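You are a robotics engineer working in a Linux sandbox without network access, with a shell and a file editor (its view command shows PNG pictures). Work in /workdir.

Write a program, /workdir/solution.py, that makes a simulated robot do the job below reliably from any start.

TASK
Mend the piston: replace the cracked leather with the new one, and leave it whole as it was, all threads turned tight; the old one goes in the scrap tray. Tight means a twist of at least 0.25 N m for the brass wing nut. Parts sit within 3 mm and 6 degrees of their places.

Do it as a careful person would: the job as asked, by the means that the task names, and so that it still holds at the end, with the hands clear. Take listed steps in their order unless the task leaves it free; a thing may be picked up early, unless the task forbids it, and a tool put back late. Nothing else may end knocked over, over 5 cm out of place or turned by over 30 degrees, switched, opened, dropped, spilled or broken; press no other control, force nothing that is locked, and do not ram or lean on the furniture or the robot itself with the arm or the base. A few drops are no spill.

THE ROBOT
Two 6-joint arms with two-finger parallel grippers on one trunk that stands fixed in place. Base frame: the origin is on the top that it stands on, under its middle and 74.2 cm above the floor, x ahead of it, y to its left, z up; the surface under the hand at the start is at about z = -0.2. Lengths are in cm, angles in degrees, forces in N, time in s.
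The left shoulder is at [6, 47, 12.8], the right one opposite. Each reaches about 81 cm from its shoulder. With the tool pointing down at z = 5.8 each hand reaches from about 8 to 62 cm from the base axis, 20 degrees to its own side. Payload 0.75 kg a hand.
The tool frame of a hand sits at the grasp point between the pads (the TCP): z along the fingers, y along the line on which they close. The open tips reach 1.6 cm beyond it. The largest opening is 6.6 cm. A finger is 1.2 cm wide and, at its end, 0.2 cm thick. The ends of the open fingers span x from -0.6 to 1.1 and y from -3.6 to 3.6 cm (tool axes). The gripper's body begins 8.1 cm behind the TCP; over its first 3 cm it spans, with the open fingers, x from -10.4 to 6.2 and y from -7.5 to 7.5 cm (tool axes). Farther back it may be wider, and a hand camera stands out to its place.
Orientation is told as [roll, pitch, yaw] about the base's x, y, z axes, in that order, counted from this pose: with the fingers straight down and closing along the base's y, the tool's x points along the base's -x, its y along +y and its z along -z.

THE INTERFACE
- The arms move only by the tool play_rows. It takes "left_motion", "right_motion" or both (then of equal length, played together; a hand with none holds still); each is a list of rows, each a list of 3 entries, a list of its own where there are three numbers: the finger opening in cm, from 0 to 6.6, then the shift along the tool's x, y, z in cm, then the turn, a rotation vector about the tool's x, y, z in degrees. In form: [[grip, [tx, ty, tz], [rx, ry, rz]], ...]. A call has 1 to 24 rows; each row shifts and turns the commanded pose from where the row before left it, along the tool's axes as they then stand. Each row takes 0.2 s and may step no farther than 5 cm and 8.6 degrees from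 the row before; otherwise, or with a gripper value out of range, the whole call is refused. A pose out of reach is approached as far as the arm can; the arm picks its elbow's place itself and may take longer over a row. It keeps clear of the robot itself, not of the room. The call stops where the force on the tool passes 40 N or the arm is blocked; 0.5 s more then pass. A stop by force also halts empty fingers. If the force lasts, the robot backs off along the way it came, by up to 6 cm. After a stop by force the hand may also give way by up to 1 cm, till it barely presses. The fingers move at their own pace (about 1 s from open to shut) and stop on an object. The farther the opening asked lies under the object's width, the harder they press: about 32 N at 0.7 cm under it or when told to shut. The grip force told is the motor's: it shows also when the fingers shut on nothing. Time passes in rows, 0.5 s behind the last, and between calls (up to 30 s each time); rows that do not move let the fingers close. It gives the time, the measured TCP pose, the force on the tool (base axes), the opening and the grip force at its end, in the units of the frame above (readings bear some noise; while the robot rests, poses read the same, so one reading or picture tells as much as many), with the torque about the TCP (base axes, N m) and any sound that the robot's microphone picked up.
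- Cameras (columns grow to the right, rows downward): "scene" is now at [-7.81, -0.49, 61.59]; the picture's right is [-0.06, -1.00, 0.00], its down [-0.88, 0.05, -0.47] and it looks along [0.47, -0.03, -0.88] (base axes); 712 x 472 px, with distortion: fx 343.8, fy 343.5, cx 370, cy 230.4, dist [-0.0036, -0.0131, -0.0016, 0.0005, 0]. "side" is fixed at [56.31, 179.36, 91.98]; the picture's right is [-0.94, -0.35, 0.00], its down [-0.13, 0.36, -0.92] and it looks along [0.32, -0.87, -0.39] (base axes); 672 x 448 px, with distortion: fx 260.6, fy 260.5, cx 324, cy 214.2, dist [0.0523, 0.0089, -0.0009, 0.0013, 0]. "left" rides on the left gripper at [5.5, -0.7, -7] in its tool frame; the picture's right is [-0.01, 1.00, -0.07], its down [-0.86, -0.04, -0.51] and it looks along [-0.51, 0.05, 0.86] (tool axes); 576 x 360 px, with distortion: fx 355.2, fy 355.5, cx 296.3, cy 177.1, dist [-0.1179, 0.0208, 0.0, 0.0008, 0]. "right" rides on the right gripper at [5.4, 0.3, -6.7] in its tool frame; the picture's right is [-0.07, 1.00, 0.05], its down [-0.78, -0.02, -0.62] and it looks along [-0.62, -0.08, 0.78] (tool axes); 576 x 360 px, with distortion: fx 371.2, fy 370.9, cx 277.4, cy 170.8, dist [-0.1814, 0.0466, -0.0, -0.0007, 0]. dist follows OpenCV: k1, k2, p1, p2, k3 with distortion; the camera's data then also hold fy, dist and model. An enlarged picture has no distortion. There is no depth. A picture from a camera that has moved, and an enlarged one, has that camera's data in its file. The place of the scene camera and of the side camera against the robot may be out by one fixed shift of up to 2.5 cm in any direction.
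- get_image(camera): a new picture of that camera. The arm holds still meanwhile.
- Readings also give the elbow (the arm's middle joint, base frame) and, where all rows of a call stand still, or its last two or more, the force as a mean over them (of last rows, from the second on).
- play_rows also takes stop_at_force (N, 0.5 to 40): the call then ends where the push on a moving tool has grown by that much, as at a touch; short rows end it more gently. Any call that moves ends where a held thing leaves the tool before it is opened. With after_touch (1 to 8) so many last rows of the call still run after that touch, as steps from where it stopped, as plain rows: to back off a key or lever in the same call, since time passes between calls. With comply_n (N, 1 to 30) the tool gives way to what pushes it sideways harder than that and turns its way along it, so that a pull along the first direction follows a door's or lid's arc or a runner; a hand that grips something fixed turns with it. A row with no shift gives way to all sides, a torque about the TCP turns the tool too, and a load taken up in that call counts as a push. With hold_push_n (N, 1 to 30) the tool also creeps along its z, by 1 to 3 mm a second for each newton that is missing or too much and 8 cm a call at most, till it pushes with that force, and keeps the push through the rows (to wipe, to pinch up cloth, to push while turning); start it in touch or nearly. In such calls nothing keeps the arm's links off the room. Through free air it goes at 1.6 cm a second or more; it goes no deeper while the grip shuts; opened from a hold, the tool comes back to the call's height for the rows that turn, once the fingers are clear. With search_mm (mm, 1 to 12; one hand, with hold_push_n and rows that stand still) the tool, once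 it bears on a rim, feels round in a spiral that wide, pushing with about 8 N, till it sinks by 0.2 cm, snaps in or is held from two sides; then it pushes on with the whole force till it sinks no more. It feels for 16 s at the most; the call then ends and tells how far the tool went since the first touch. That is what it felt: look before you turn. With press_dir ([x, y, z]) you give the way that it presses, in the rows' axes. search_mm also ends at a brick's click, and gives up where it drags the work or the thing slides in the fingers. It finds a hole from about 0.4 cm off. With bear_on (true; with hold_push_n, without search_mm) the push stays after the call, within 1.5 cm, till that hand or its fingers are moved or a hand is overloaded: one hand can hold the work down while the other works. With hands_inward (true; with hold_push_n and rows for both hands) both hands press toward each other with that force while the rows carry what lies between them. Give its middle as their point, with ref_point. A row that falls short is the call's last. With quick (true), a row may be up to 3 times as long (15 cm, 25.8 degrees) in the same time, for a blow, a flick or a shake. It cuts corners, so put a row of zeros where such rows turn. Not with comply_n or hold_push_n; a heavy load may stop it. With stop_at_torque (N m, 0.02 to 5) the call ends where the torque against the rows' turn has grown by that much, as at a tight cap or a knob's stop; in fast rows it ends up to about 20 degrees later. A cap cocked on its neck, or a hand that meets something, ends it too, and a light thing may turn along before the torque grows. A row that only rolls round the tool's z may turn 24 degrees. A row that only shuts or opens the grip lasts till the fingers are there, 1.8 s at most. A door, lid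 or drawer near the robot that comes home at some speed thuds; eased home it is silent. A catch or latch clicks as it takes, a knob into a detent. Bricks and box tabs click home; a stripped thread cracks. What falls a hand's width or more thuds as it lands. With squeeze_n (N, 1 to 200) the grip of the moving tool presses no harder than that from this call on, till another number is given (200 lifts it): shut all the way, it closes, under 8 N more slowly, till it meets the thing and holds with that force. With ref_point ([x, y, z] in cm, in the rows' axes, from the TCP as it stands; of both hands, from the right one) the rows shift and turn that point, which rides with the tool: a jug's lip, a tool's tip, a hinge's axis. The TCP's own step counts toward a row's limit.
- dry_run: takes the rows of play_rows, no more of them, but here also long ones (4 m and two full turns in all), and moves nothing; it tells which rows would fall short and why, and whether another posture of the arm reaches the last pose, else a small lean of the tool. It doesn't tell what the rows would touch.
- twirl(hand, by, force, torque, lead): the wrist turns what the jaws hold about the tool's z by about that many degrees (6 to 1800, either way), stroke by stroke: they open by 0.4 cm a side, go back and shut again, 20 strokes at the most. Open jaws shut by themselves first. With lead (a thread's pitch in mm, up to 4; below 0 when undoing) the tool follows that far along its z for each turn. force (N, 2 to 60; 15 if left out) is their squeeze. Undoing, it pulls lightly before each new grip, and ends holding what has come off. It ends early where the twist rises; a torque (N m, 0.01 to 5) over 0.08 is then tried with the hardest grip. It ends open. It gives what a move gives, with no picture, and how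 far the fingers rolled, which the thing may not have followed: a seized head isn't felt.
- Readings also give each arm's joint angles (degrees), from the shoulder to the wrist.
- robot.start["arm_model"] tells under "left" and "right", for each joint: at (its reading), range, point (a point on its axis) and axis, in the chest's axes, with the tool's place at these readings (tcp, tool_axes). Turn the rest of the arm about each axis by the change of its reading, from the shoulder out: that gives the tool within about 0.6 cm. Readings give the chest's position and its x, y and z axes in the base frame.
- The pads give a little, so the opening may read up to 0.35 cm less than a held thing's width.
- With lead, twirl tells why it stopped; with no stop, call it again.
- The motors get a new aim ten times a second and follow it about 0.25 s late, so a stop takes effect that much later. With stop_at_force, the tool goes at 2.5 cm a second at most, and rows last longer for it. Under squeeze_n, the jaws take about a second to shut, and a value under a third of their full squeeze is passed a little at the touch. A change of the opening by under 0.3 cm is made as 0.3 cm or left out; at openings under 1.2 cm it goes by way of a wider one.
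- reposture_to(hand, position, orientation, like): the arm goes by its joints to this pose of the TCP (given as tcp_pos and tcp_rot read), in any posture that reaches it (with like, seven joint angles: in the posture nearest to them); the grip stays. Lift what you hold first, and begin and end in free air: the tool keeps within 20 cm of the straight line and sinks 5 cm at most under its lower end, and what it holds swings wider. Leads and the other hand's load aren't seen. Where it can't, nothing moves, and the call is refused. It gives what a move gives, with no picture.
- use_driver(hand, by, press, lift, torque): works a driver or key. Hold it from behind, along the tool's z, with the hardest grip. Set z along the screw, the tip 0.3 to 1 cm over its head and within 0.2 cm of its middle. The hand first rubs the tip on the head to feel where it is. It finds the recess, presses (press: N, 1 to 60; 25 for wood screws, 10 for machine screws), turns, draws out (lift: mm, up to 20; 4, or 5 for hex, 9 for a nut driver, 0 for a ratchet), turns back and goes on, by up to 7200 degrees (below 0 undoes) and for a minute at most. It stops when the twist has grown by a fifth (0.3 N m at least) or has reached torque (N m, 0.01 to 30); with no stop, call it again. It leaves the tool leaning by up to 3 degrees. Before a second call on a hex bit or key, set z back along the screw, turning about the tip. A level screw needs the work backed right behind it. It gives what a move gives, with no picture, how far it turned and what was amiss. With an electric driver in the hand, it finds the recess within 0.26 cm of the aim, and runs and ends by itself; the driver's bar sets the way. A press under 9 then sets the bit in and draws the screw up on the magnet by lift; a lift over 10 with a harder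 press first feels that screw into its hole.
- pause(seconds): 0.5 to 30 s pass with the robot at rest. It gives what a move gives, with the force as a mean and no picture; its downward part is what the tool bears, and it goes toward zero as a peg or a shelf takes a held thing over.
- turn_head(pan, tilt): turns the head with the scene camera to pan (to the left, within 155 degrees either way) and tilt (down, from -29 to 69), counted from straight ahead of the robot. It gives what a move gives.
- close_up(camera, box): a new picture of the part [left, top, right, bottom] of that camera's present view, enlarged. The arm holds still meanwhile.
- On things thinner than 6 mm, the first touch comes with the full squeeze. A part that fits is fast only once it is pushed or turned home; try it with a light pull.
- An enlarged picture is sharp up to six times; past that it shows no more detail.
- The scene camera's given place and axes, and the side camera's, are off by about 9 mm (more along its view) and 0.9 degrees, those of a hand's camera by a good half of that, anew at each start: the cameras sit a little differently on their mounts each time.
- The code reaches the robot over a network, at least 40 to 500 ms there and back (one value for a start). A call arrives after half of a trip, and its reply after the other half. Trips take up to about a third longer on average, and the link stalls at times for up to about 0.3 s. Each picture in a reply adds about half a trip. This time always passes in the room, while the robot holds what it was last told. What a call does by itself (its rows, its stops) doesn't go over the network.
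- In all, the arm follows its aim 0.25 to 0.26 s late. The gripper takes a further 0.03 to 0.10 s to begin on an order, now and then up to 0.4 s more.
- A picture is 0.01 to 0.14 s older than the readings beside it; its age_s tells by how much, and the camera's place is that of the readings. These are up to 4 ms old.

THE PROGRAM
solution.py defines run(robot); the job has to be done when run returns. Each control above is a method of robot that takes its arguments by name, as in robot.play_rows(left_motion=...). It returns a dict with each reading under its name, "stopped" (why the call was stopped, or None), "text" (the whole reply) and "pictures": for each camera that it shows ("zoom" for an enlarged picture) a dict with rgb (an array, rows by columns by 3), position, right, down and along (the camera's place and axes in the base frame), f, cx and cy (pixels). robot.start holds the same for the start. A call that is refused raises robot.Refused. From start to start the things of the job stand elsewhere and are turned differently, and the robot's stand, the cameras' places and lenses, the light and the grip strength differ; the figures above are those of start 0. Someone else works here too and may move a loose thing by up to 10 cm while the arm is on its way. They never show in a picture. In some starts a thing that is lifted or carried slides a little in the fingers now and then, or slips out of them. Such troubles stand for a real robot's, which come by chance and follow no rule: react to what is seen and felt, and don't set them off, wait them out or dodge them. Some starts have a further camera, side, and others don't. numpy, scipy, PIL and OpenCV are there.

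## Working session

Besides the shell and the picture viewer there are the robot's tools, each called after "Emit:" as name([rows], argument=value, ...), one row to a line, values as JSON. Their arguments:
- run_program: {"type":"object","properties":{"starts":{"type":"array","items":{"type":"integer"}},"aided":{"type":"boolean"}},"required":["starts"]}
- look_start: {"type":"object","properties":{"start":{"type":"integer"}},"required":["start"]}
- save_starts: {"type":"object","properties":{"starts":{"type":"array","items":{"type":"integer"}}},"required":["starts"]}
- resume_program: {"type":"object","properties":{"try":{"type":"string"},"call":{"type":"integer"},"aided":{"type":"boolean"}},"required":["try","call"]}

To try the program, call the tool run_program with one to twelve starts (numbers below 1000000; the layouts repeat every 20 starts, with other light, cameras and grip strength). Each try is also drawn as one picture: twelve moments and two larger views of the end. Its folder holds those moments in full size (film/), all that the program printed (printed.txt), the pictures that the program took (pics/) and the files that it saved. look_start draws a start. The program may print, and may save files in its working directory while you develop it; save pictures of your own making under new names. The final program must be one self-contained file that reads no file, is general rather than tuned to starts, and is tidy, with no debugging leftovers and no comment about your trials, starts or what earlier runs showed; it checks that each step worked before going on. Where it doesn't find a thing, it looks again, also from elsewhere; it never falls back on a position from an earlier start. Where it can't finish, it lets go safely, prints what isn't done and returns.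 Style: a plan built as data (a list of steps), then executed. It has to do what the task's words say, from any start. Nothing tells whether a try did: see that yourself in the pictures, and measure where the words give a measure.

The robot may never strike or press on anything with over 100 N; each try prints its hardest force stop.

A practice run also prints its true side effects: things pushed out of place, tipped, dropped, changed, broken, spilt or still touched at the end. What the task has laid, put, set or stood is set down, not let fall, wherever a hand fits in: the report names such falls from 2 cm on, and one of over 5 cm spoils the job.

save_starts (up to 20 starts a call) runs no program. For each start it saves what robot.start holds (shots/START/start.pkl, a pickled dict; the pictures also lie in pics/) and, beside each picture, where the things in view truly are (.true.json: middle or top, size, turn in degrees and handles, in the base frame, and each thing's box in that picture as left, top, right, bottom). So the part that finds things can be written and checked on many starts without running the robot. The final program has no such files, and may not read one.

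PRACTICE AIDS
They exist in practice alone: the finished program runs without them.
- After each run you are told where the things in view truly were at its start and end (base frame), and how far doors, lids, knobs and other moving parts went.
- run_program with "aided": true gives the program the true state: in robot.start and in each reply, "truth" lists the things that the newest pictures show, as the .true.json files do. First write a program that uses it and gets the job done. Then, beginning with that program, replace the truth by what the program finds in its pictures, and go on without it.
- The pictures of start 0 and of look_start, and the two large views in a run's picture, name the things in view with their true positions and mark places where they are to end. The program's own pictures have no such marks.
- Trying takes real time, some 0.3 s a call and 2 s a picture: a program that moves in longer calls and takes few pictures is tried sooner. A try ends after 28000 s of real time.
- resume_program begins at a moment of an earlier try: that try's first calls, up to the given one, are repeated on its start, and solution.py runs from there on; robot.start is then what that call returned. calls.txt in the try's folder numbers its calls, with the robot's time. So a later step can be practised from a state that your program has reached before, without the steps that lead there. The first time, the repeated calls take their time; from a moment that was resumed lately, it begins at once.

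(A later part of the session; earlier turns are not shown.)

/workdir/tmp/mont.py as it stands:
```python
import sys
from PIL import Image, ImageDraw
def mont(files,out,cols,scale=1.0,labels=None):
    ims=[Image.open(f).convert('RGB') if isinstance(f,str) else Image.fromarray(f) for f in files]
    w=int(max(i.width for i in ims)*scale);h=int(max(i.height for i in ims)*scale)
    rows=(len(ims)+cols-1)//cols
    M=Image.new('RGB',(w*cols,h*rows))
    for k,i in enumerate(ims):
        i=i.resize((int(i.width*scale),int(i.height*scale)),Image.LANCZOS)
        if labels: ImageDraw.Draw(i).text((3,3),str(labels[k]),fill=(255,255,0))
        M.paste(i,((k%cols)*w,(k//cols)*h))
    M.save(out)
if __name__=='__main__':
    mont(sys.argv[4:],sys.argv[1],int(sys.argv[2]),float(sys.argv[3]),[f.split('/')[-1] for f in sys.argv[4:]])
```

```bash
        spread = np.r_[np.tile([1.3, 1, 1, 3, 3, 2.5], 2), 1.5, 1.5, 1.5, 1, 0.05]

        def unpack(values):
            values = values * spread
            return (dict(zip(hands.arms, values[:12].reshape(2, 6))),
                    twisted(guess, [*values[12:15], 0, 0, values[15]]), 1 + values[16])

        def misfit(values):
            offsets, piston, size = unpack(values)
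            found = [arm.tool_at(joints, offsets[arm]) @ arm.camera @ pose(size * seen[:3, 3], seen[:3, :3])
                     for arm, joints, seen in sights]
            return np.concatenate([values] + [twist_between(piston, each) * [20, 20, 12, 4, 4, 3] for each in found])

        values = np.zeros(len(spread))
        for arm in reversed(hands.nearest_first(foot)):
            hands.use(arm)
            count = 0
            for viewpoint in ((10, 25, 0, 0), (10, 13, 20, 35), (5, 20, 0, -35),
                              (14, 22, 10, 20), (12, 18, 10, -20), (8, 28, 0, 30)):
                view = hands.look_at(foot, *viewpoint) if count < 3 else None
                if view is None:
                    continue
                guesses = [bench.piston] if count else [
                    twisted(bench.piston, [0, 0, rise, *tilt, 0])
                    for rise in (-2, 0, 2) for tilt in ((0, 0), (4, 0), (-4, 0), (0, 4), (0, -4))]
                support, found = locate(view, bench.piston_shape(), guesses, [1, 1, 1, 4, 4, 4], 40 if count else 90)
                if support > FOUND:
                    count += 1
                    seen = inverse(view.frame) @ found
                    sights.append((arm, arm.joints, pose(seen[:3, 3] / bench.size, seen[:3, :3])))
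                    values = least_squares(misfit, values, loss="soft_l1", f_scale=3).x
                    offsets, bench.piston, bench.size = unpack(values)
                    for each in hands.arms:
                        each.offsets = offsets[each]
                trace("calib", support, values * spread, bench.size, "res", abs(misfit(values)[16:]).max())  #dev
            if count < 2:
                raise Trouble(f"the {arm.name} hand's camera does not show the piston")
        bench.nut = bench.level(NUT.seat)

    def see_rod(self, view):
        """The piston's pose as this arm, in its present posture, sees it."""
        bench, hands = self.bench, self.hands
        screens = moved(bench.piston @ bench.nut, bench.shape(NUT)) if NUT in bench.stack else []
        if hands.held:
            screens = moved(hands.arm.tool @ hands.hold, bench.shape(hands.held))
        shape = bench.piston_shape(without=NUT)
        _, counts = view.support(*(moved(inverse(view.frame), bodies) for bodies in (moved(bench.piston, shape), screens)))
        if counts.sum() > 110:
            support, rod = locate(view, shape, [bench.piston], [0.08, 0.08, 0.08, 0.15, 0.15, 0.3], 12, screens)
            trace("  rod", support, counts.sum(), twist_between(bench.piston, rod))  #dev
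            if support < SEEN:
                raise Trouble("the piston is not in sight")
            self.rods[hands.arm] = rod
        return self.rods.get(hands.arm, bench.piston)

    def see_on_rod(self, view, rod, part):
        """Whether the part is on its seat; the nut may be anywhere on its thread, and is measured."""
        bench = self.bench
        screens = moved(rod, bench.piston_shape(without=part))
        if part is not NUT:
            seat = rod @ bench.level(part.seat)
            support, place = locate(view, bench.shape(part), [seat], [0.1, 0.1, 0.15, 1.5, 1.5, 1], 0, screens)
            trace("  on rod", part.name, support, twist_between(seat, place))  #dev
            return support > FOUND - 0.05 and norm((place - seat)[:3, 3]) < 0.3
        anywhere = [shifted(bench.level(NUT.seat), gap * UP) @ pose(axes=rot_z(turn))
                    for gap, turn in product((0, 0.3, 0.6, 0.9, 1.2), range(0, 180, 8))]
        for guesses in ([bench.nut], anywhere):
            support, place = locate(view, bench.shape(NUT), [rod @ guess for guess in guesses],
                                    [0.02, 0.02, 0.2, 0.3, 0.3, 10], 0)
            trace("  nut", support, (inverse(rod @ bench.level(NUT.seat)) @ place)[2, 3], bearing((inverse(rod) @ place)[:3, 0]), [(truth_of(NUT.name) or {}).get(k) for k in ("foot_top_z", "yaw", "tilt")])  #dev
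            if support > FOUND - 0.05:
                bench.nut = on_axis(inverse(rod) @ place)
                return True
        return False

    def see_hold(self, view):
        """Measures how the held part sits in the fingers; rubber is a little squashed."""
        hands, part = self.hands, self.hands.held
        hands.check_grip()
        squash = 0.06 if part is VALVE else 0.001
        guess = hands.arm.tool @ hands.hold
        guesses = [twisted(guess, [0, 0, 0, 0, 0, 0, 0, -times * squash, 0]) for times in range(3 if part is VALVE else 1)]
        support, place = locate(view, self.bench.shape(part), guesses, [0.15, 0.15, 0.1, 2, 2, 4, 0.001, squash, 0.001], 15)
        trace("  hold", support, twist_between(guess, rigid(place)), norm(place[:3, 1]), "tips in part", apply(inverse(place) @ hands.arm.tool, PAD), "tilt", angle_between(place[:3, 2], UP), (truth_of(part.name) or {}).get("tilt"))  #dev
        if support < SEEN:
            raise Trouble(f"the {part.name} is not seen in the fingers")
        hands.hold = inverse(hands.arm.tool) @ rigid(place)

    def see_lying(self, part):
        """Measures the place of a loose part from the hand that hovers over it."""
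        guess = self.bench.lying[part]
        support, place = locate(self.hands.arm.look(), self.bench.shape(part), [guess], [0.5, 0.5, 0.15, 0.5, 0.5, 8], 40)
        trace("  lying", part.name, support, twist_between(guess, place), place[2, 3] - self.bench.table)  #dev
        if support < FOUND - 0.05:
            raise Trouble(f"the {part.name} is not where it was")
        self.bench.lying[part] = place
        return place

    # Searching.

    def search(self, view, part, middle, reach):
        """Looks for the part on the table round the middle; tells whether it is there."""
        bench = self.bench
        view.cover(bench.obstacles(ignore=part))
        depth = norm(middle - view.frame[:3, 3])
        spacing = depth / 6
        steps = np.arange(-round(reach / spacing), round(reach / spacing) + 1) * spacing
        points = [point for point in middle + lattice(steps, steps, [0]) if view.shows(view.pixels(point), -60) or True]
        guesses = [pose(point, rot_z(turn)) for point in points for turn in range(0, 180, 15 if part is NUT else 180)]
        support, place = locate(view, bench.shape(part), guesses, [0.5, 0.5, 0.3, 0.5, 0.5, 8], int(view.focal[0] / 9))
        trace("  search", part.name, support, place[:3, 3], (truth_of(part.name) or {}).get("centre"))  #dev
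        if support > FOUND:
            bench.lying[part] = place
        return support > FOUND

    def find(self, part):
        """Looks for a loose part: where it was, on the rod, all over the table, and from the hands."""
        bench, hands = self.bench, self.hands
        foot = (bench.piston @ bench.level(0))[:3, 3]
        known = bench.lying.pop(part, None)
        if known is not None and self.search(self.zoom(known[:3, 3], 14), part, known[:3, 3], 14):
            return
        if all(part.seat > other.seat for other in bench.stack) and known is None:
            if self.see_on_rod(self.zoom(bench.piston[:3, 3], 8), bench.piston, part):
                bench.stack.append(part)
                return
        near = foot if known is None else known[:3, 3]
        for middle in sorted(lattice((5, 25, 45), (-17, 17), [bench.table]), key=lambda point: norm(point - near)):
            if self.search(self.zoom(middle, 15), part, middle, 22):
                return
        if hands.held is None:
            for middle in (foot + [9, 0, 0], bench.tray_floor, near, foot * [0, 0, 1]):
                for arm in hands.nearest_first(middle):
                    hands.use(arm)
                    view = hands.look_at(middle, 13, 20)
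                    if view is not None and self.search(view, part, middle, 18):
                        return hands.park()
            hands.park()

    def review(self):
        """Looks where the tray and all loose parts are."""
        self.hands.park()
        self.find_tray(self.overview())
        for part in PARTS:
            if part not in self.bench.stack and part is not self.hands.held:
                self.find(part)


''')
sub('a_',('def shifted(','''def rigid(frame):
    """The pose without its stretch."""
    return pose(frame[:3, 3], Rotation.from_matrix(unit(frame[:3, :3].T).T).as_matrix())


def on_axis(frame):
    """The pose reduced to its height and its turn about z."""
    return pose(frame[2, 3] * UP, rot_z(bearing(frame[:3, 0])))


def shifted('''))
open('src/h_nut.py','w').write('''# ---------------------------------------------------------------- the wing nut

THREAD_PITCH = 0.15
TIGHT = 0.43  # N m as read at the wrist: the 0.25 asked for, the joint's friction and a margin


class NutTurner:
    """Turns the wing nut by its hub, half a turn at a stroke. Angles count anticlockwise from above."""

    def __init__(self, robot, bench, hands, eyes):
        self.robot, self.bench, self.hands, self.eyes = robot, bench, hands, eyes
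        self.rod = None

    def azimuth(self, way):
        """The hand's azimuth at the start of a stroke that way: on flats of the hub, behind the wings."""
        nut = self.bench.piston @ self.bench.nut
        start = bearing(nut[:3, 3] - self.hands.arm.shoulder) - 60 * way
        return start + wrap(bearing(nut[:3, 0]) + 22.5 * way - start, 180)

    def at_hub(self, azimuth):
        axes = swing(UP, self.rod[:3, 2]) @ tool_axes(azimuth)
        return tips_at(apply(self.rod @ self.bench.nut, NUT.grip_height * UP) + 0.2 * axes[:, 0], axes)

    def approach(self, way):
        hands = self.hands
        hands.use(hands.nearest_first(self.bench.piston[:3, 3])[0])
        self.rod = self.bench.piston
        hands.travel(shifted(self.at_hub(self.azimuth(way)), UP))

    def measure(self):
        view = self.hands.arm.look()
        self.rod = self.eyes.see_rod(view)
        if not self.eyes.see_on_rod(view, self.rod, NUT):
            self.bench.stack.remove(NUT)
            raise Trouble("the wing nut is not seen on the rod")

    def grip(self, way):
        arm = self.hands.arm
        self.measure()
        goal = self.at_hub(self.azimuth(way))
        if norm(twist_between(arm.tool, goal) / [0.4, 0.4, 0.4, 3, 3, 3]) > 1:
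            arm.follow(arm.sweep(arm.joints, arm.joints_for(goal)))
        arm.settle(goal, across=0.17, upright=0.17)
        self.hands.close_on(NUT, self.rod @ self.bench.nut)

    def turn(self, angle, step, push=0.0, **options):
        """Turns the gripped nut; tells whether it went all the way."""
        arm, stopped = self.hands.arm, False
        start, spin = inverse(self.rod) @ arm.tool, arm.joints[5]
        path = [arm.joints_for(self.rod @ shifted(screwed(share * angle), -push * UP) @ start)
                for share in eased(abs(angle) / step)]
        try:
            arm.follow(path, free=False, quick=step > 8, **options)
        except Halted:
            stopped = True
        self.bench.nut = self.bench.nut @ screwed(spin - arm.joints[5])
        self.hands.state("turned", self.rod)  #dev
        return not stopped

    def stroke(self, way, step, **options):
        return self.turn(self.hands.arm.joints[5] + 90 * way, step, **options)

    def swing_back(self, way):
        arm = self.hands.arm
        self.hands.release()
        end = self.azimuth(way)
        angle = arm.joints[5] - arm.joints_for(self.at_hub(end))[5]
        arm.follow([arm.joints_for(self.at_hub(end - (1 - share) * angle)) for share in eased(9)], quick=True)

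    def lift_off(self):
        """Pulls lightly, and lifts the nut clear if it comes; tells whether it did."""
        hands, start = self.hands, self.hands.arm.tool
        if not hands.gripping(0.17) or hands.arm.feel_to(shifted(start, 0.4 * UP), 0.3) > 0.26:
            hands.state("held", self.rod)  #dev
            return False
        hands.state("comes", self.rod)  #dev
        return hands.arm.feel_to(shifted(start, (2.4 - self.bench.nut_gap) * UP), 0.3) < 0.5 and hands.gripping()

    def unscrew(self):
        """Ends with the nut in the hand, over the rod."""
        self.approach(1)
        for _ in range(26):
            self.grip(1)
            if self.bench.nut_gap < 0.2:
                self.stroke(1, 8)
            else:
                self.stroke(1, 20, stop_at_torque=0.25)
            if self.bench.nut_gap > 0.7 and self.lift_off():
                return self.bench.stack.remove(NUT)
            self.swing_back(1)
        raise Trouble("the wing nut does not come off")

    def catch_thread(self, rod):
        """With the held nut resting on the rod's tip: gives it its first half turn under a light push."""
        self.rod = rod
        self.bench.nut = on_axis(inverse(rod) @ self.hands.arm.tool @ self.hands.hold)
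        self.bench.stack.append(NUT)
        self.stroke(-1, 8, push=0.25, stop_at_torque=0.15)
        self.swing_back(-1)

    def torque_up(self):
        """Turns on in small steps while it reads the torque; tells whether the nut became tight."""
        arm = self.hands.arm
        start = inverse(self.rod) @ arm.tool
        for angle in np.arange(3.0, 46, 2.5):
            arm.follow([arm.joints_for(self.rod @ screwed(-angle) @ start)], free=False)
            at_once = arm.torque
            arm.note(self.robot.pause(seconds=0.5))
            trace("tight", angle, arm.joints[5], at_once, arm.torque, arm.width, (truth_of(NUT.name) or {}).get("yaw"))  #dev
            if (at_once + arm.torque) / 2 >= TIGHT:
                return True
            if angle > 18 and arm.torque < 0.15:
                break
        return False

    def screw_down(self):
        self.approach(-1)
        for count in range(26):
            self.grip(-1)
            gap = self.bench.nut_gap
            if 0.25 < gap < 0.7:
                ran = self.stroke(-1, 20, stop_at_torque=0.2)
            else:
                ran = self.stroke(-1, 8, push=0.1 * (gap > 0.5), stop_at_torque=0.12)
            if not ran and gap < 0.3 and self.torque_up():
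                self.hands.release()
                return self.measure()
            if gap > 0.6 and (count > 10 or not ran and self.hands.arm.torque > 0.2):
                self.hands.release()
                self.unscrew()
                break
            self.swing_back(-1)
        raise Trouble("the wing nut does not run down its thread")


def screwed(angle):
    return pose(THREAD_PITCH * angle / 360 * UP, rot_z(angle))


''')
open('src/i_job.py','w').write('''# ---------------------------------------------------------------- the job

class Job:
    """The steps of the repair. Each begins from wherever its part is, so it can be tried again."""

    def __init__(self, robot):
        self.robot = robot
        self.bench = Bench()
        self.hands = Hands(robot, self.bench)
        self.eyes = Eyes(robot, self.bench, self.hands)
        self.turner = NutTurner(robot, self.bench, self.hands, self.eyes)

    # Taking.

    def take(self, part, *stations):
        """Takes the part, with a grasp that also serves at the stations."""
        if part is NUT and part in self.bench.stack:
            self.turner.unscrew()
        elif part in self.bench.stack:
            self.take_off_rod(part, *stations)
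        elif part in self.bench.lying:
            self.pick_up(part, *stations)
        elif part is not self.hands.held:
            raise Trouble(f"the {part.name} is nowhere in sight")

    def take_off_rod(self, part, *stations):
        bench, hands = self.bench, self.hands
        low, high = bench.over_rod(part)
        axes = hands.choose_grasp(part, (low, high), *stations)
        hands.travel(tips_at(high, axes))
        view = hands.arm.look()
        rod = self.eyes.see_rod(view)
        if not self.eyes.see_on_rod(view, rod, part):
            bench.stack.remove(part)
            raise Trouble(f"the {part.name} is not seen on its seat")
        hands.reach_for(part, rod @ bench.level(part.seat), axes)
        bench.stack.remove(part)
        short = hands.arm.feel_to(shifted(hands.arm.tool, norm(high - low) * rod[:3, 2]), 0.5, 25)
        hands.state("lifted", rod)  #dev
        hands.check_grip()
        if short > 0.8:
            raise Trouble(f"the {part.name} sticks on the rod")

    def pick_up(self, part, *stations):
        bench, hands = self.bench, self.hands
        low, high = bench.over_place(part, bench.lying[part][:3, 3])
        if part is NUT:
            hands.use(hands.nearest_first(bench.piston[:3, 3])[0])
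            flats = bearing(bench.lying[part][:3, 0]) + np.array([-22.5, 22.5, 157.5, 202.5])
            axes = tool_axes(hands.best_azimuth(hands.arm, 0, low, high, part, azimuths=flats)[1])
        else:
            axes = hands.choose_grasp(part, (low, high), *stations)
        hands.travel(tips_at(high, axes))
        hands.reach_for(part, self.eyes.see_lying(part), axes)
        del bench.lying[part]
        hands.arm.follow(hands.arm.line(shifted(hands.arm.tool, high - low)))
        hands.check_grip()

    # Putting.

    def free_spot(self, part):
        """A bare place on the table, with room round it, for the held part."""
        bench, hands = self.bench, self.hands
        obstacles, choices = bench.obstacles(), []
        for point in lattice(np.arange(5.0, 45, 1.5), np.arange(-33.0, 34, 1.5), [bench.table]):
            away = norm((point - hands.arm.shoulder)[:2]) - 20 * np.sin(np.radians(hands.lean))
            if 21 < away < 46 and norm(point - bench.tray_floor) > 8:
                room = clearance(point[None] + 0.5 * UP, obstacles) - part.radius
                from_rod = norm((point - bench.piston[:3, 3])[:2])
                crowding = max(6 - room, 0) ** 2 + 0.3 * max(14 - min(from_rod, norm(point)), 0) ** 2
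                choices.append((crowding + 0.1 * from_rod + 0.1 * max(25 - away, 0) ** 2, point))
        return min(((cost + hands.best_azimuth(hands.arm, hands.lean, *bench.over_place(part, point))[0], point)
                    for cost, point in sorted(choices, key=first)[:25]), key=first)[1]

    def set_down(self, part, point):
        bench, hands, arm = self.bench, self.hands, self.hands.arm
        opening = min(arm.width + 1.2, OPEN)
        _, azimuth = hands.best_azimuth(arm, hands.lean, *bench.over_place(part, point), width=opening)
        hands.travel(hands.carrying(pose(point + 4 * UP), azimuth))
        self.eyes.see_hold(arm.look())
        short = arm.feel_to(hands.carrying(pose(point - 0.35 * UP), azimuth), 0.5, 12)
        hands.state(f"down {short:.2f}")  #dev
        hands.check_grip()
        if short > 1.0:
            raise Trouble(f"something is in the way of the {part.name}")
        place = arm.tool @ hands.hold
        hands.release(opening)
        bench.lying[part] = pose(place[:3, 3], rot_z(bearing(place[:3, 0])))
        arm.follow(arm.line(shifted(arm.tool, 4 * UP)))
        arm.opening = OPEN
        self.eyes.see_lying(part)

    def thread_on(self, part, azimuth, depths):
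        """Lowers the held part by these depths onto the rod's tip; where the tip misses its
        hole, it tries again a little to the side. Gives the piston's pose."""
        bench, hands, arm = self.bench, self.hands, self.hands.arm
        hands.travel(hands.carrying(bench.piston @ bench.level(ROD_TOP + 0.8), azimuth))
        for aside in np.vstack([np.zeros((2, 3)), 0.18 * heading(azimuth + np.array([0, 180, 90, 270, 45, 225, 135, 315]))]):
            view = arm.look()
            self.eyes.see_hold(view)
            rod = self.eyes.see_rod(view)
            on_tip = shifted(hands.carrying(rod @ bench.level(ROD_TOP), azimuth), aside)
            arm.settle(shifted(on_tip, 0.55 * UP), across=0.06, upright=0.25)
            for depth in depths:
                short = arm.feel_to(shifted(on_tip, -depth * UP), 0.2, 25)
                hands.state(f"enter {depth} {short:.2f}", rod)  #dev
                if short > 0.4:
                    break
            else:
                return rod
            arm.follow(arm.line(shifted(on_tip, 0.8 * UP)))
        raise Trouble(f"the {part.name} does not go onto the rod")

    # The steps.

    def clear_view(self):
        for self.hands.arm in self.hands.arms:
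            self.hands.arm.look()
            self.hands.arm.reset_aim()
            self.hands.park()

    def find_piston(self):
        self.hands.park()
        self.eyes.find_piston()
        self.eyes.calibrate()
        self.hands.park()
        self.eyes.align_head()

    def find_spare(self):
        self.eyes.review()
        if NEW_LEATHER not in self.bench.lying:
            raise Trouble("the new leather is nowhere in sight")

    def lay_aside(self, part):
        if part not in self.bench.lying:
            self.take(part)
            self.set_down(part, self.free_spot(part))

    def scrap(self, part):
        if not self.in_tray(part):
            self.take(part, self.bench.over_place(part, self.bench.tray_floor))
            self.set_down(part, self.bench.tray_floor)
            if not self.in_tray(part):
                raise Trouble(f"the {part.name} is not in the tray")

    def in_tray(self, part):
        if part in self.bench.lying:
            self.hands.park()
            self.eyes.find_tray(self.eyes.overview())
            self.eyes.find(part)
        return part in self.bench.lying and norm(self.bench.lying[part][:3, 3] - self.bench.tray_floor) < 5

    def mount(self, part):
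        bench, hands = self.bench, self.hands
        if part in bench.stack:
            return
        self.take(part, bench.over_rod(part))
        _, azimuth = hands.best_azimuth(hands.arm, hands.lean, *bench.over_rod(part))
        rod = self.thread_on(part, azimuth, (0.6, 1.2))
        seated, clear = (hands.carrying(rod @ bench.level(height), azimuth) for height in (part.seat - 0.3, ROD_TOP + 1))
        short = hands.arm.feel_to(seated, 0.5)
        hands.state(f"seated {short:.2f}", rod)  #dev
        if short > 0.8:
            raise Trouble(f"the {part.name} sticks on the rod")
        hands.release()
        hands.arm.follow(hands.arm.line(clear))
        view = hands.arm.look()
        bench.stack.append(part)
        if not self.eyes.see_on_rod(view, self.eyes.see_rod(view), part):
            bench.stack.remove(part)
            raise Trouble(f"the {part.name} is not seen on its seat")

    def fasten(self, nut):
        if nut not in self.bench.stack:
            self.take(nut)
            azimuth = bearing(self.bench.piston[:3, 3] - self.hands.arm.shoulder) + 90
            self.turner.catch_thread(self.thread_on(nut, azimuth, [0.6]))
        self.turner.screw_down()

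    def withdraw(self):
        self.hands.park()

    # When a step fails.

    def back_off(self):
        """Brings the hand up into free air, with its part if that is loose and still well held."""
        bench, hands, arm = self.bench, self.hands, self.hands.arm
        if hands.held is None or hands.held in bench.stack or not hands.gripping():
            hands.release(max(arm.width + 1.2, arm.opening))
        tips = apply(arm.tool, PAD)
        top = bench.table + 4 if norm((tips - bench.piston[:3, 3])[:2]) > 5 else bench.over_rod(FOLLOWER)[1][2]
        if tips[2] < top - 0.3:
            arm.feel_to(shifted(arm.tool, (top - tips[2]) * UP), 0.5, 25)
        if hands.held is None:
            arm.grip(OPEN)

    def attempt(self, step):
        """Does the step, taking stock and trying again where it fails; tells whether it is done."""
        for count in range(ATTEMPTS):
            try:
                if count and "tray" in self.bench.standing:
                    self.back_off()
                    self.eyes.review()
                step.action(self, *step.parts)
                return True
            except (Trouble, self.robot.Refused) as trouble:
                trace("TROUBLE", trouble)  #dev
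                print(f"{step.title}: {trouble}")
        return False

    def give_up(self):
        """Lets go safely and withdraws, as far as that is possible."""
        with suppress(Trouble, self.robot.Refused):
            if self.hands.held:
                self.back_off()
            if self.hands.held:
                self.set_down(self.hands.held, self.free_spot(self.hands.held))
        with suppress(Trouble, self.robot.Refused):
            self.hands.park()


@dataclass(frozen=True)
class Step:
    title: str
    action: object
    parts: tuple = ()


ATTEMPTS = 5
PLAN = [
    Step("clear the view", Job.clear_view),
    Step("find and measure the piston", Job.find_piston),
    Step("find the tray and the new leather", Job.find_spare),
    *(Step(f"take off the {part.name}", Job.lay_aside, (part,)) for part in (NUT, SPACER, GUARD, VALVE, FOLLOWER)),
    Step("put the cracked leather in the tray", Job.scrap, (OLD_LEATHER,)),
    *(Step(f"put on the {part.name}", Job.mount, (part,)) for part in (NEW_LEATHER, FOLLOWER, VALVE, GUARD, SPACER)),
    Step("screw the wing nut on tight", Job.fasten, (NUT,)),
    Step("check that the cracked leather is still in the tray", Job.scrap, (OLD_LEATHER,)),
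    Step("take the hands away", Job.withdraw),
]


def run(robot):
    job = Job(robot)
    for index, step in enumerate(PLAN):
        if step_hook(job, step.action, step.parts): continue  #dev
        if not job.attempt(step):
            job.give_up()
            print("Not done: " + "; ".join(left.title for left in PLAN[index:]))
            return
    print("The piston is mended.")
''')
sub('a_',("from dataclasses import","from contextlib import suppress\nfrom dataclasses import"))
sub('/workdir/dev/hooks.py',("'Survey', 'Scene', 'Thread', 'Job', 'Eyes'","'NutTurner', 'View', 'Job', 'Eyes'"),
("        def persistent_id(s, o): return back.get(id(o))","        def persistent_id(s, o): return 'none' if isinstance(o, np.ndarray) and o.size > 1e5 else back.get(id(o))"),
("return N[n]","return N.get(n)"))
E
python build.py dev
cat > tmp/t.py <<'E'
from lib import *
A=pickle.load(open('/workdir/tmp/layouts.pkl','rb'))
ims=[]
def snap(view,bodies,screens=(),label=''): ims.append(draw(view,bodies,screens,k=3,crop=(260,240)))
for n in range(40):
    s=pickle.load(open(f'/workdir/shots/{n}/start.pkl','rb'));T=A[n%20]
    class R:
        get_image=lambda camera:s
    b=Bench();e=Eyes(R,b,None);out=[];trace=lambda *a:out.append(a);t0=time.time()
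    v=e.overview();t1=time.time();g=next(e.patches(v,GREEN,8));P=np.array(T['cracked leather']['centre'])
    try:e.find_tray(v)
    except Trouble: print('FAIL')
    t=T['scrap tray'];o=out[-1];l=T.get('piston leaflet')
    print(n,(g-P)[:2],len(out),round(o[1],2),(o[2]-t['centre'])[:2],round(wrap(o[3]-t['yaw'],90)),o[4]-t['size'],l and ((out[0][2]-l['centre'])@rot_z(l['yaw']+90))[1].round(1),round(t1-t0,1),round(time.time()-t1,1))
mont(ims,'/workdir/tmp/a.jpg',8,.85)
E
cd tmp; python t.py
```

```text
1699 linesTraceback (most recent call last):
  File "/workdir/tmp/t.py", line 13, in <module>
    t=T['scrap tray'];o=out[-1];l=T.get('piston leaflet')
                        ~~~^^^^
IndexError: list index out of range
```

View /workdir/tmp/a.jpg

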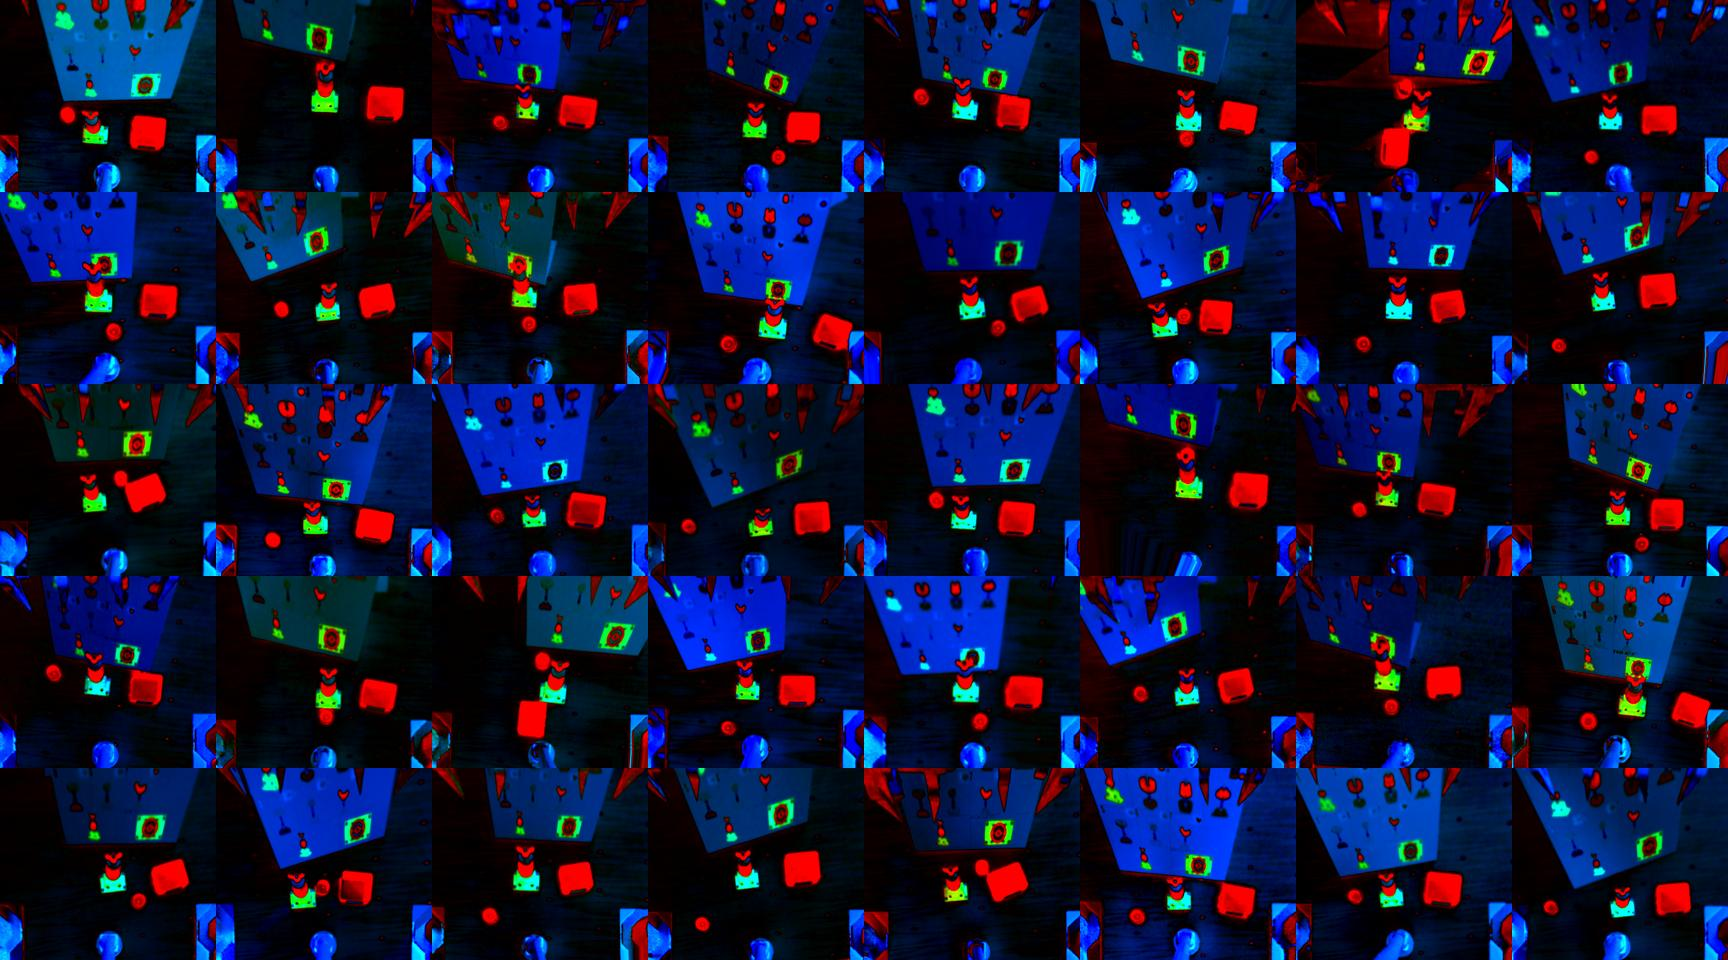

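```bash
cd /workdir && ls && wc -l src/* dev/* && cat tmp/t.py && cat tmp/lib.py && cat build.py
```

```text
build.py
dev
pics
runs
shots
solution.py
src
start0
tmp
   220 src/a_geometry.py
   201 src/b_vision.py
   102 src/c_shapes.py
   229 src/d_arm.py
    77 src/e_bench.py
   160 src/f_hands.py
   256 src/g_eyes.py
   139 src/h_nut.py
   251 src/i_job.py
     9 dev/aid.py
    44 dev/base0.py
    26 dev/e1.py
    41 dev/e2.py
    28 dev/e3.py
    88 dev/e4.py
    29 dev/e5.py
     9 dev/e6.py
    21 dev/e7.py
    64 dev/hooks.py
     1 dev/resume.py
  1995 total
from lib import *
A=pickle.load(open('/workdir/tmp/layouts.pkl','rb'))
ims=[]
def snap(view,bodies,screens=(),label=''): ims.append(draw(view,bodies,screens,k=3,crop=(260,240)))
for n in range(40):
    s=pickle.load(open(f'/workdir/shots/{n}/start.pkl','rb'));T=A[n%20]
    class R:
        get_image=lambda camera:s
    b=Bench();e=Eyes(R,b,None);out=[];trace=lambda *a:out.append(a);t0=time.time()
    v=e.overview();t1=time.time();g=next(e.patches(v,GREEN,8));P=np.array(T['cracked leather']['centre'])
    try:e.find_tray(v)
    except Trouble: print('FAIL')
    t=T['scrap tray'];o=out[-1];l=T.get('piston leaflet')
    print(n,(g-P)[:2],len(out),round(o[1],2),(o[2]-t['centre'])[:2],round(wrap(o[3]-t['yaw'],90)),o[4]-t['size'],l and ((out[0][2]-l['centre'])@rot_z(l['yaw']+90))[1].round(1),round(t1-t0,1),round(time.time()-t1,1))
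mont(ims,'/workdir/tmp/a.jpg',8,.85)
import pickle,sys,json,glob,time
sys.path[:0]=['/workdir/tmp','/workdir/dev']
from mont import mont
for f in sorted(glob.glob('/workdir/src/*.py')): exec(compile(open(f).read(),f,'exec'))
trace=snap=lambda *a,**k:None
np.set_printoptions(precision=2, suppress=True, linewidth=200)
def tcp(r,h): return pose(r[h+'_tcp_pos'],Rotation.from_euler('xyz',r[h+'_tcp_rot'],degrees=True).as_matrix()@TOOL_DOWN)
def truth(r,name): return [o for o in r['truth'] if o['name']==name and 'centre' in o][0]
def draw(view,bodies,screens=(),k=2,crop=None):
    im=cv2.resize(view.rgb,None,fx=k,fy=k,interpolation=cv2.INTER_CUBIC)
    im=(255*(im/255.)**0.7).astype(np.uint8)
    _,o,px,n=view.outline(bodies,screens)
    for p,i in zip(px,o): cv2.circle(im,tuple(np.round(((p+.5)*k-.5)*16).astype(int)),12,[(255,0,255),(0,255,255),(0,0,255)][i%3],-1,cv2.LINE_AA,4)
    if crop:
        c=((px.max(0)+px.min(0))/2*k).astype(int) if len(px) else np.array([300,300])
        x=int(np.clip(c[0]-crop[0]//2,0,im.shape[1]-crop[0]));y=int(np.clip(c[1]-crop[1]//2,0,im.shape[0]-crop[1]))
        im=im[y:y+crop[1],x:x+crop[0]]
    return im
import sys,glob,re
# usage: build.py final | dev [extra files...]
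s=''.join(open(f).read() for f in sorted(glob.glob('/workdir/src/*.py')))
if sys.argv[1]=='final':
    s=''.join(l for l in s.splitlines(True) if not l.rstrip().endswith('#dev')).rstrip()+'\n'
else:
    s+=''.join(open(f).read() for f in sys.argv[2:])+open('/workdir/dev/hooks.py').read()
compile(s,'solution.py','exec')
open('/workdir/solution.py','w').write(s);print(len(s.splitlines()),'lines')
```

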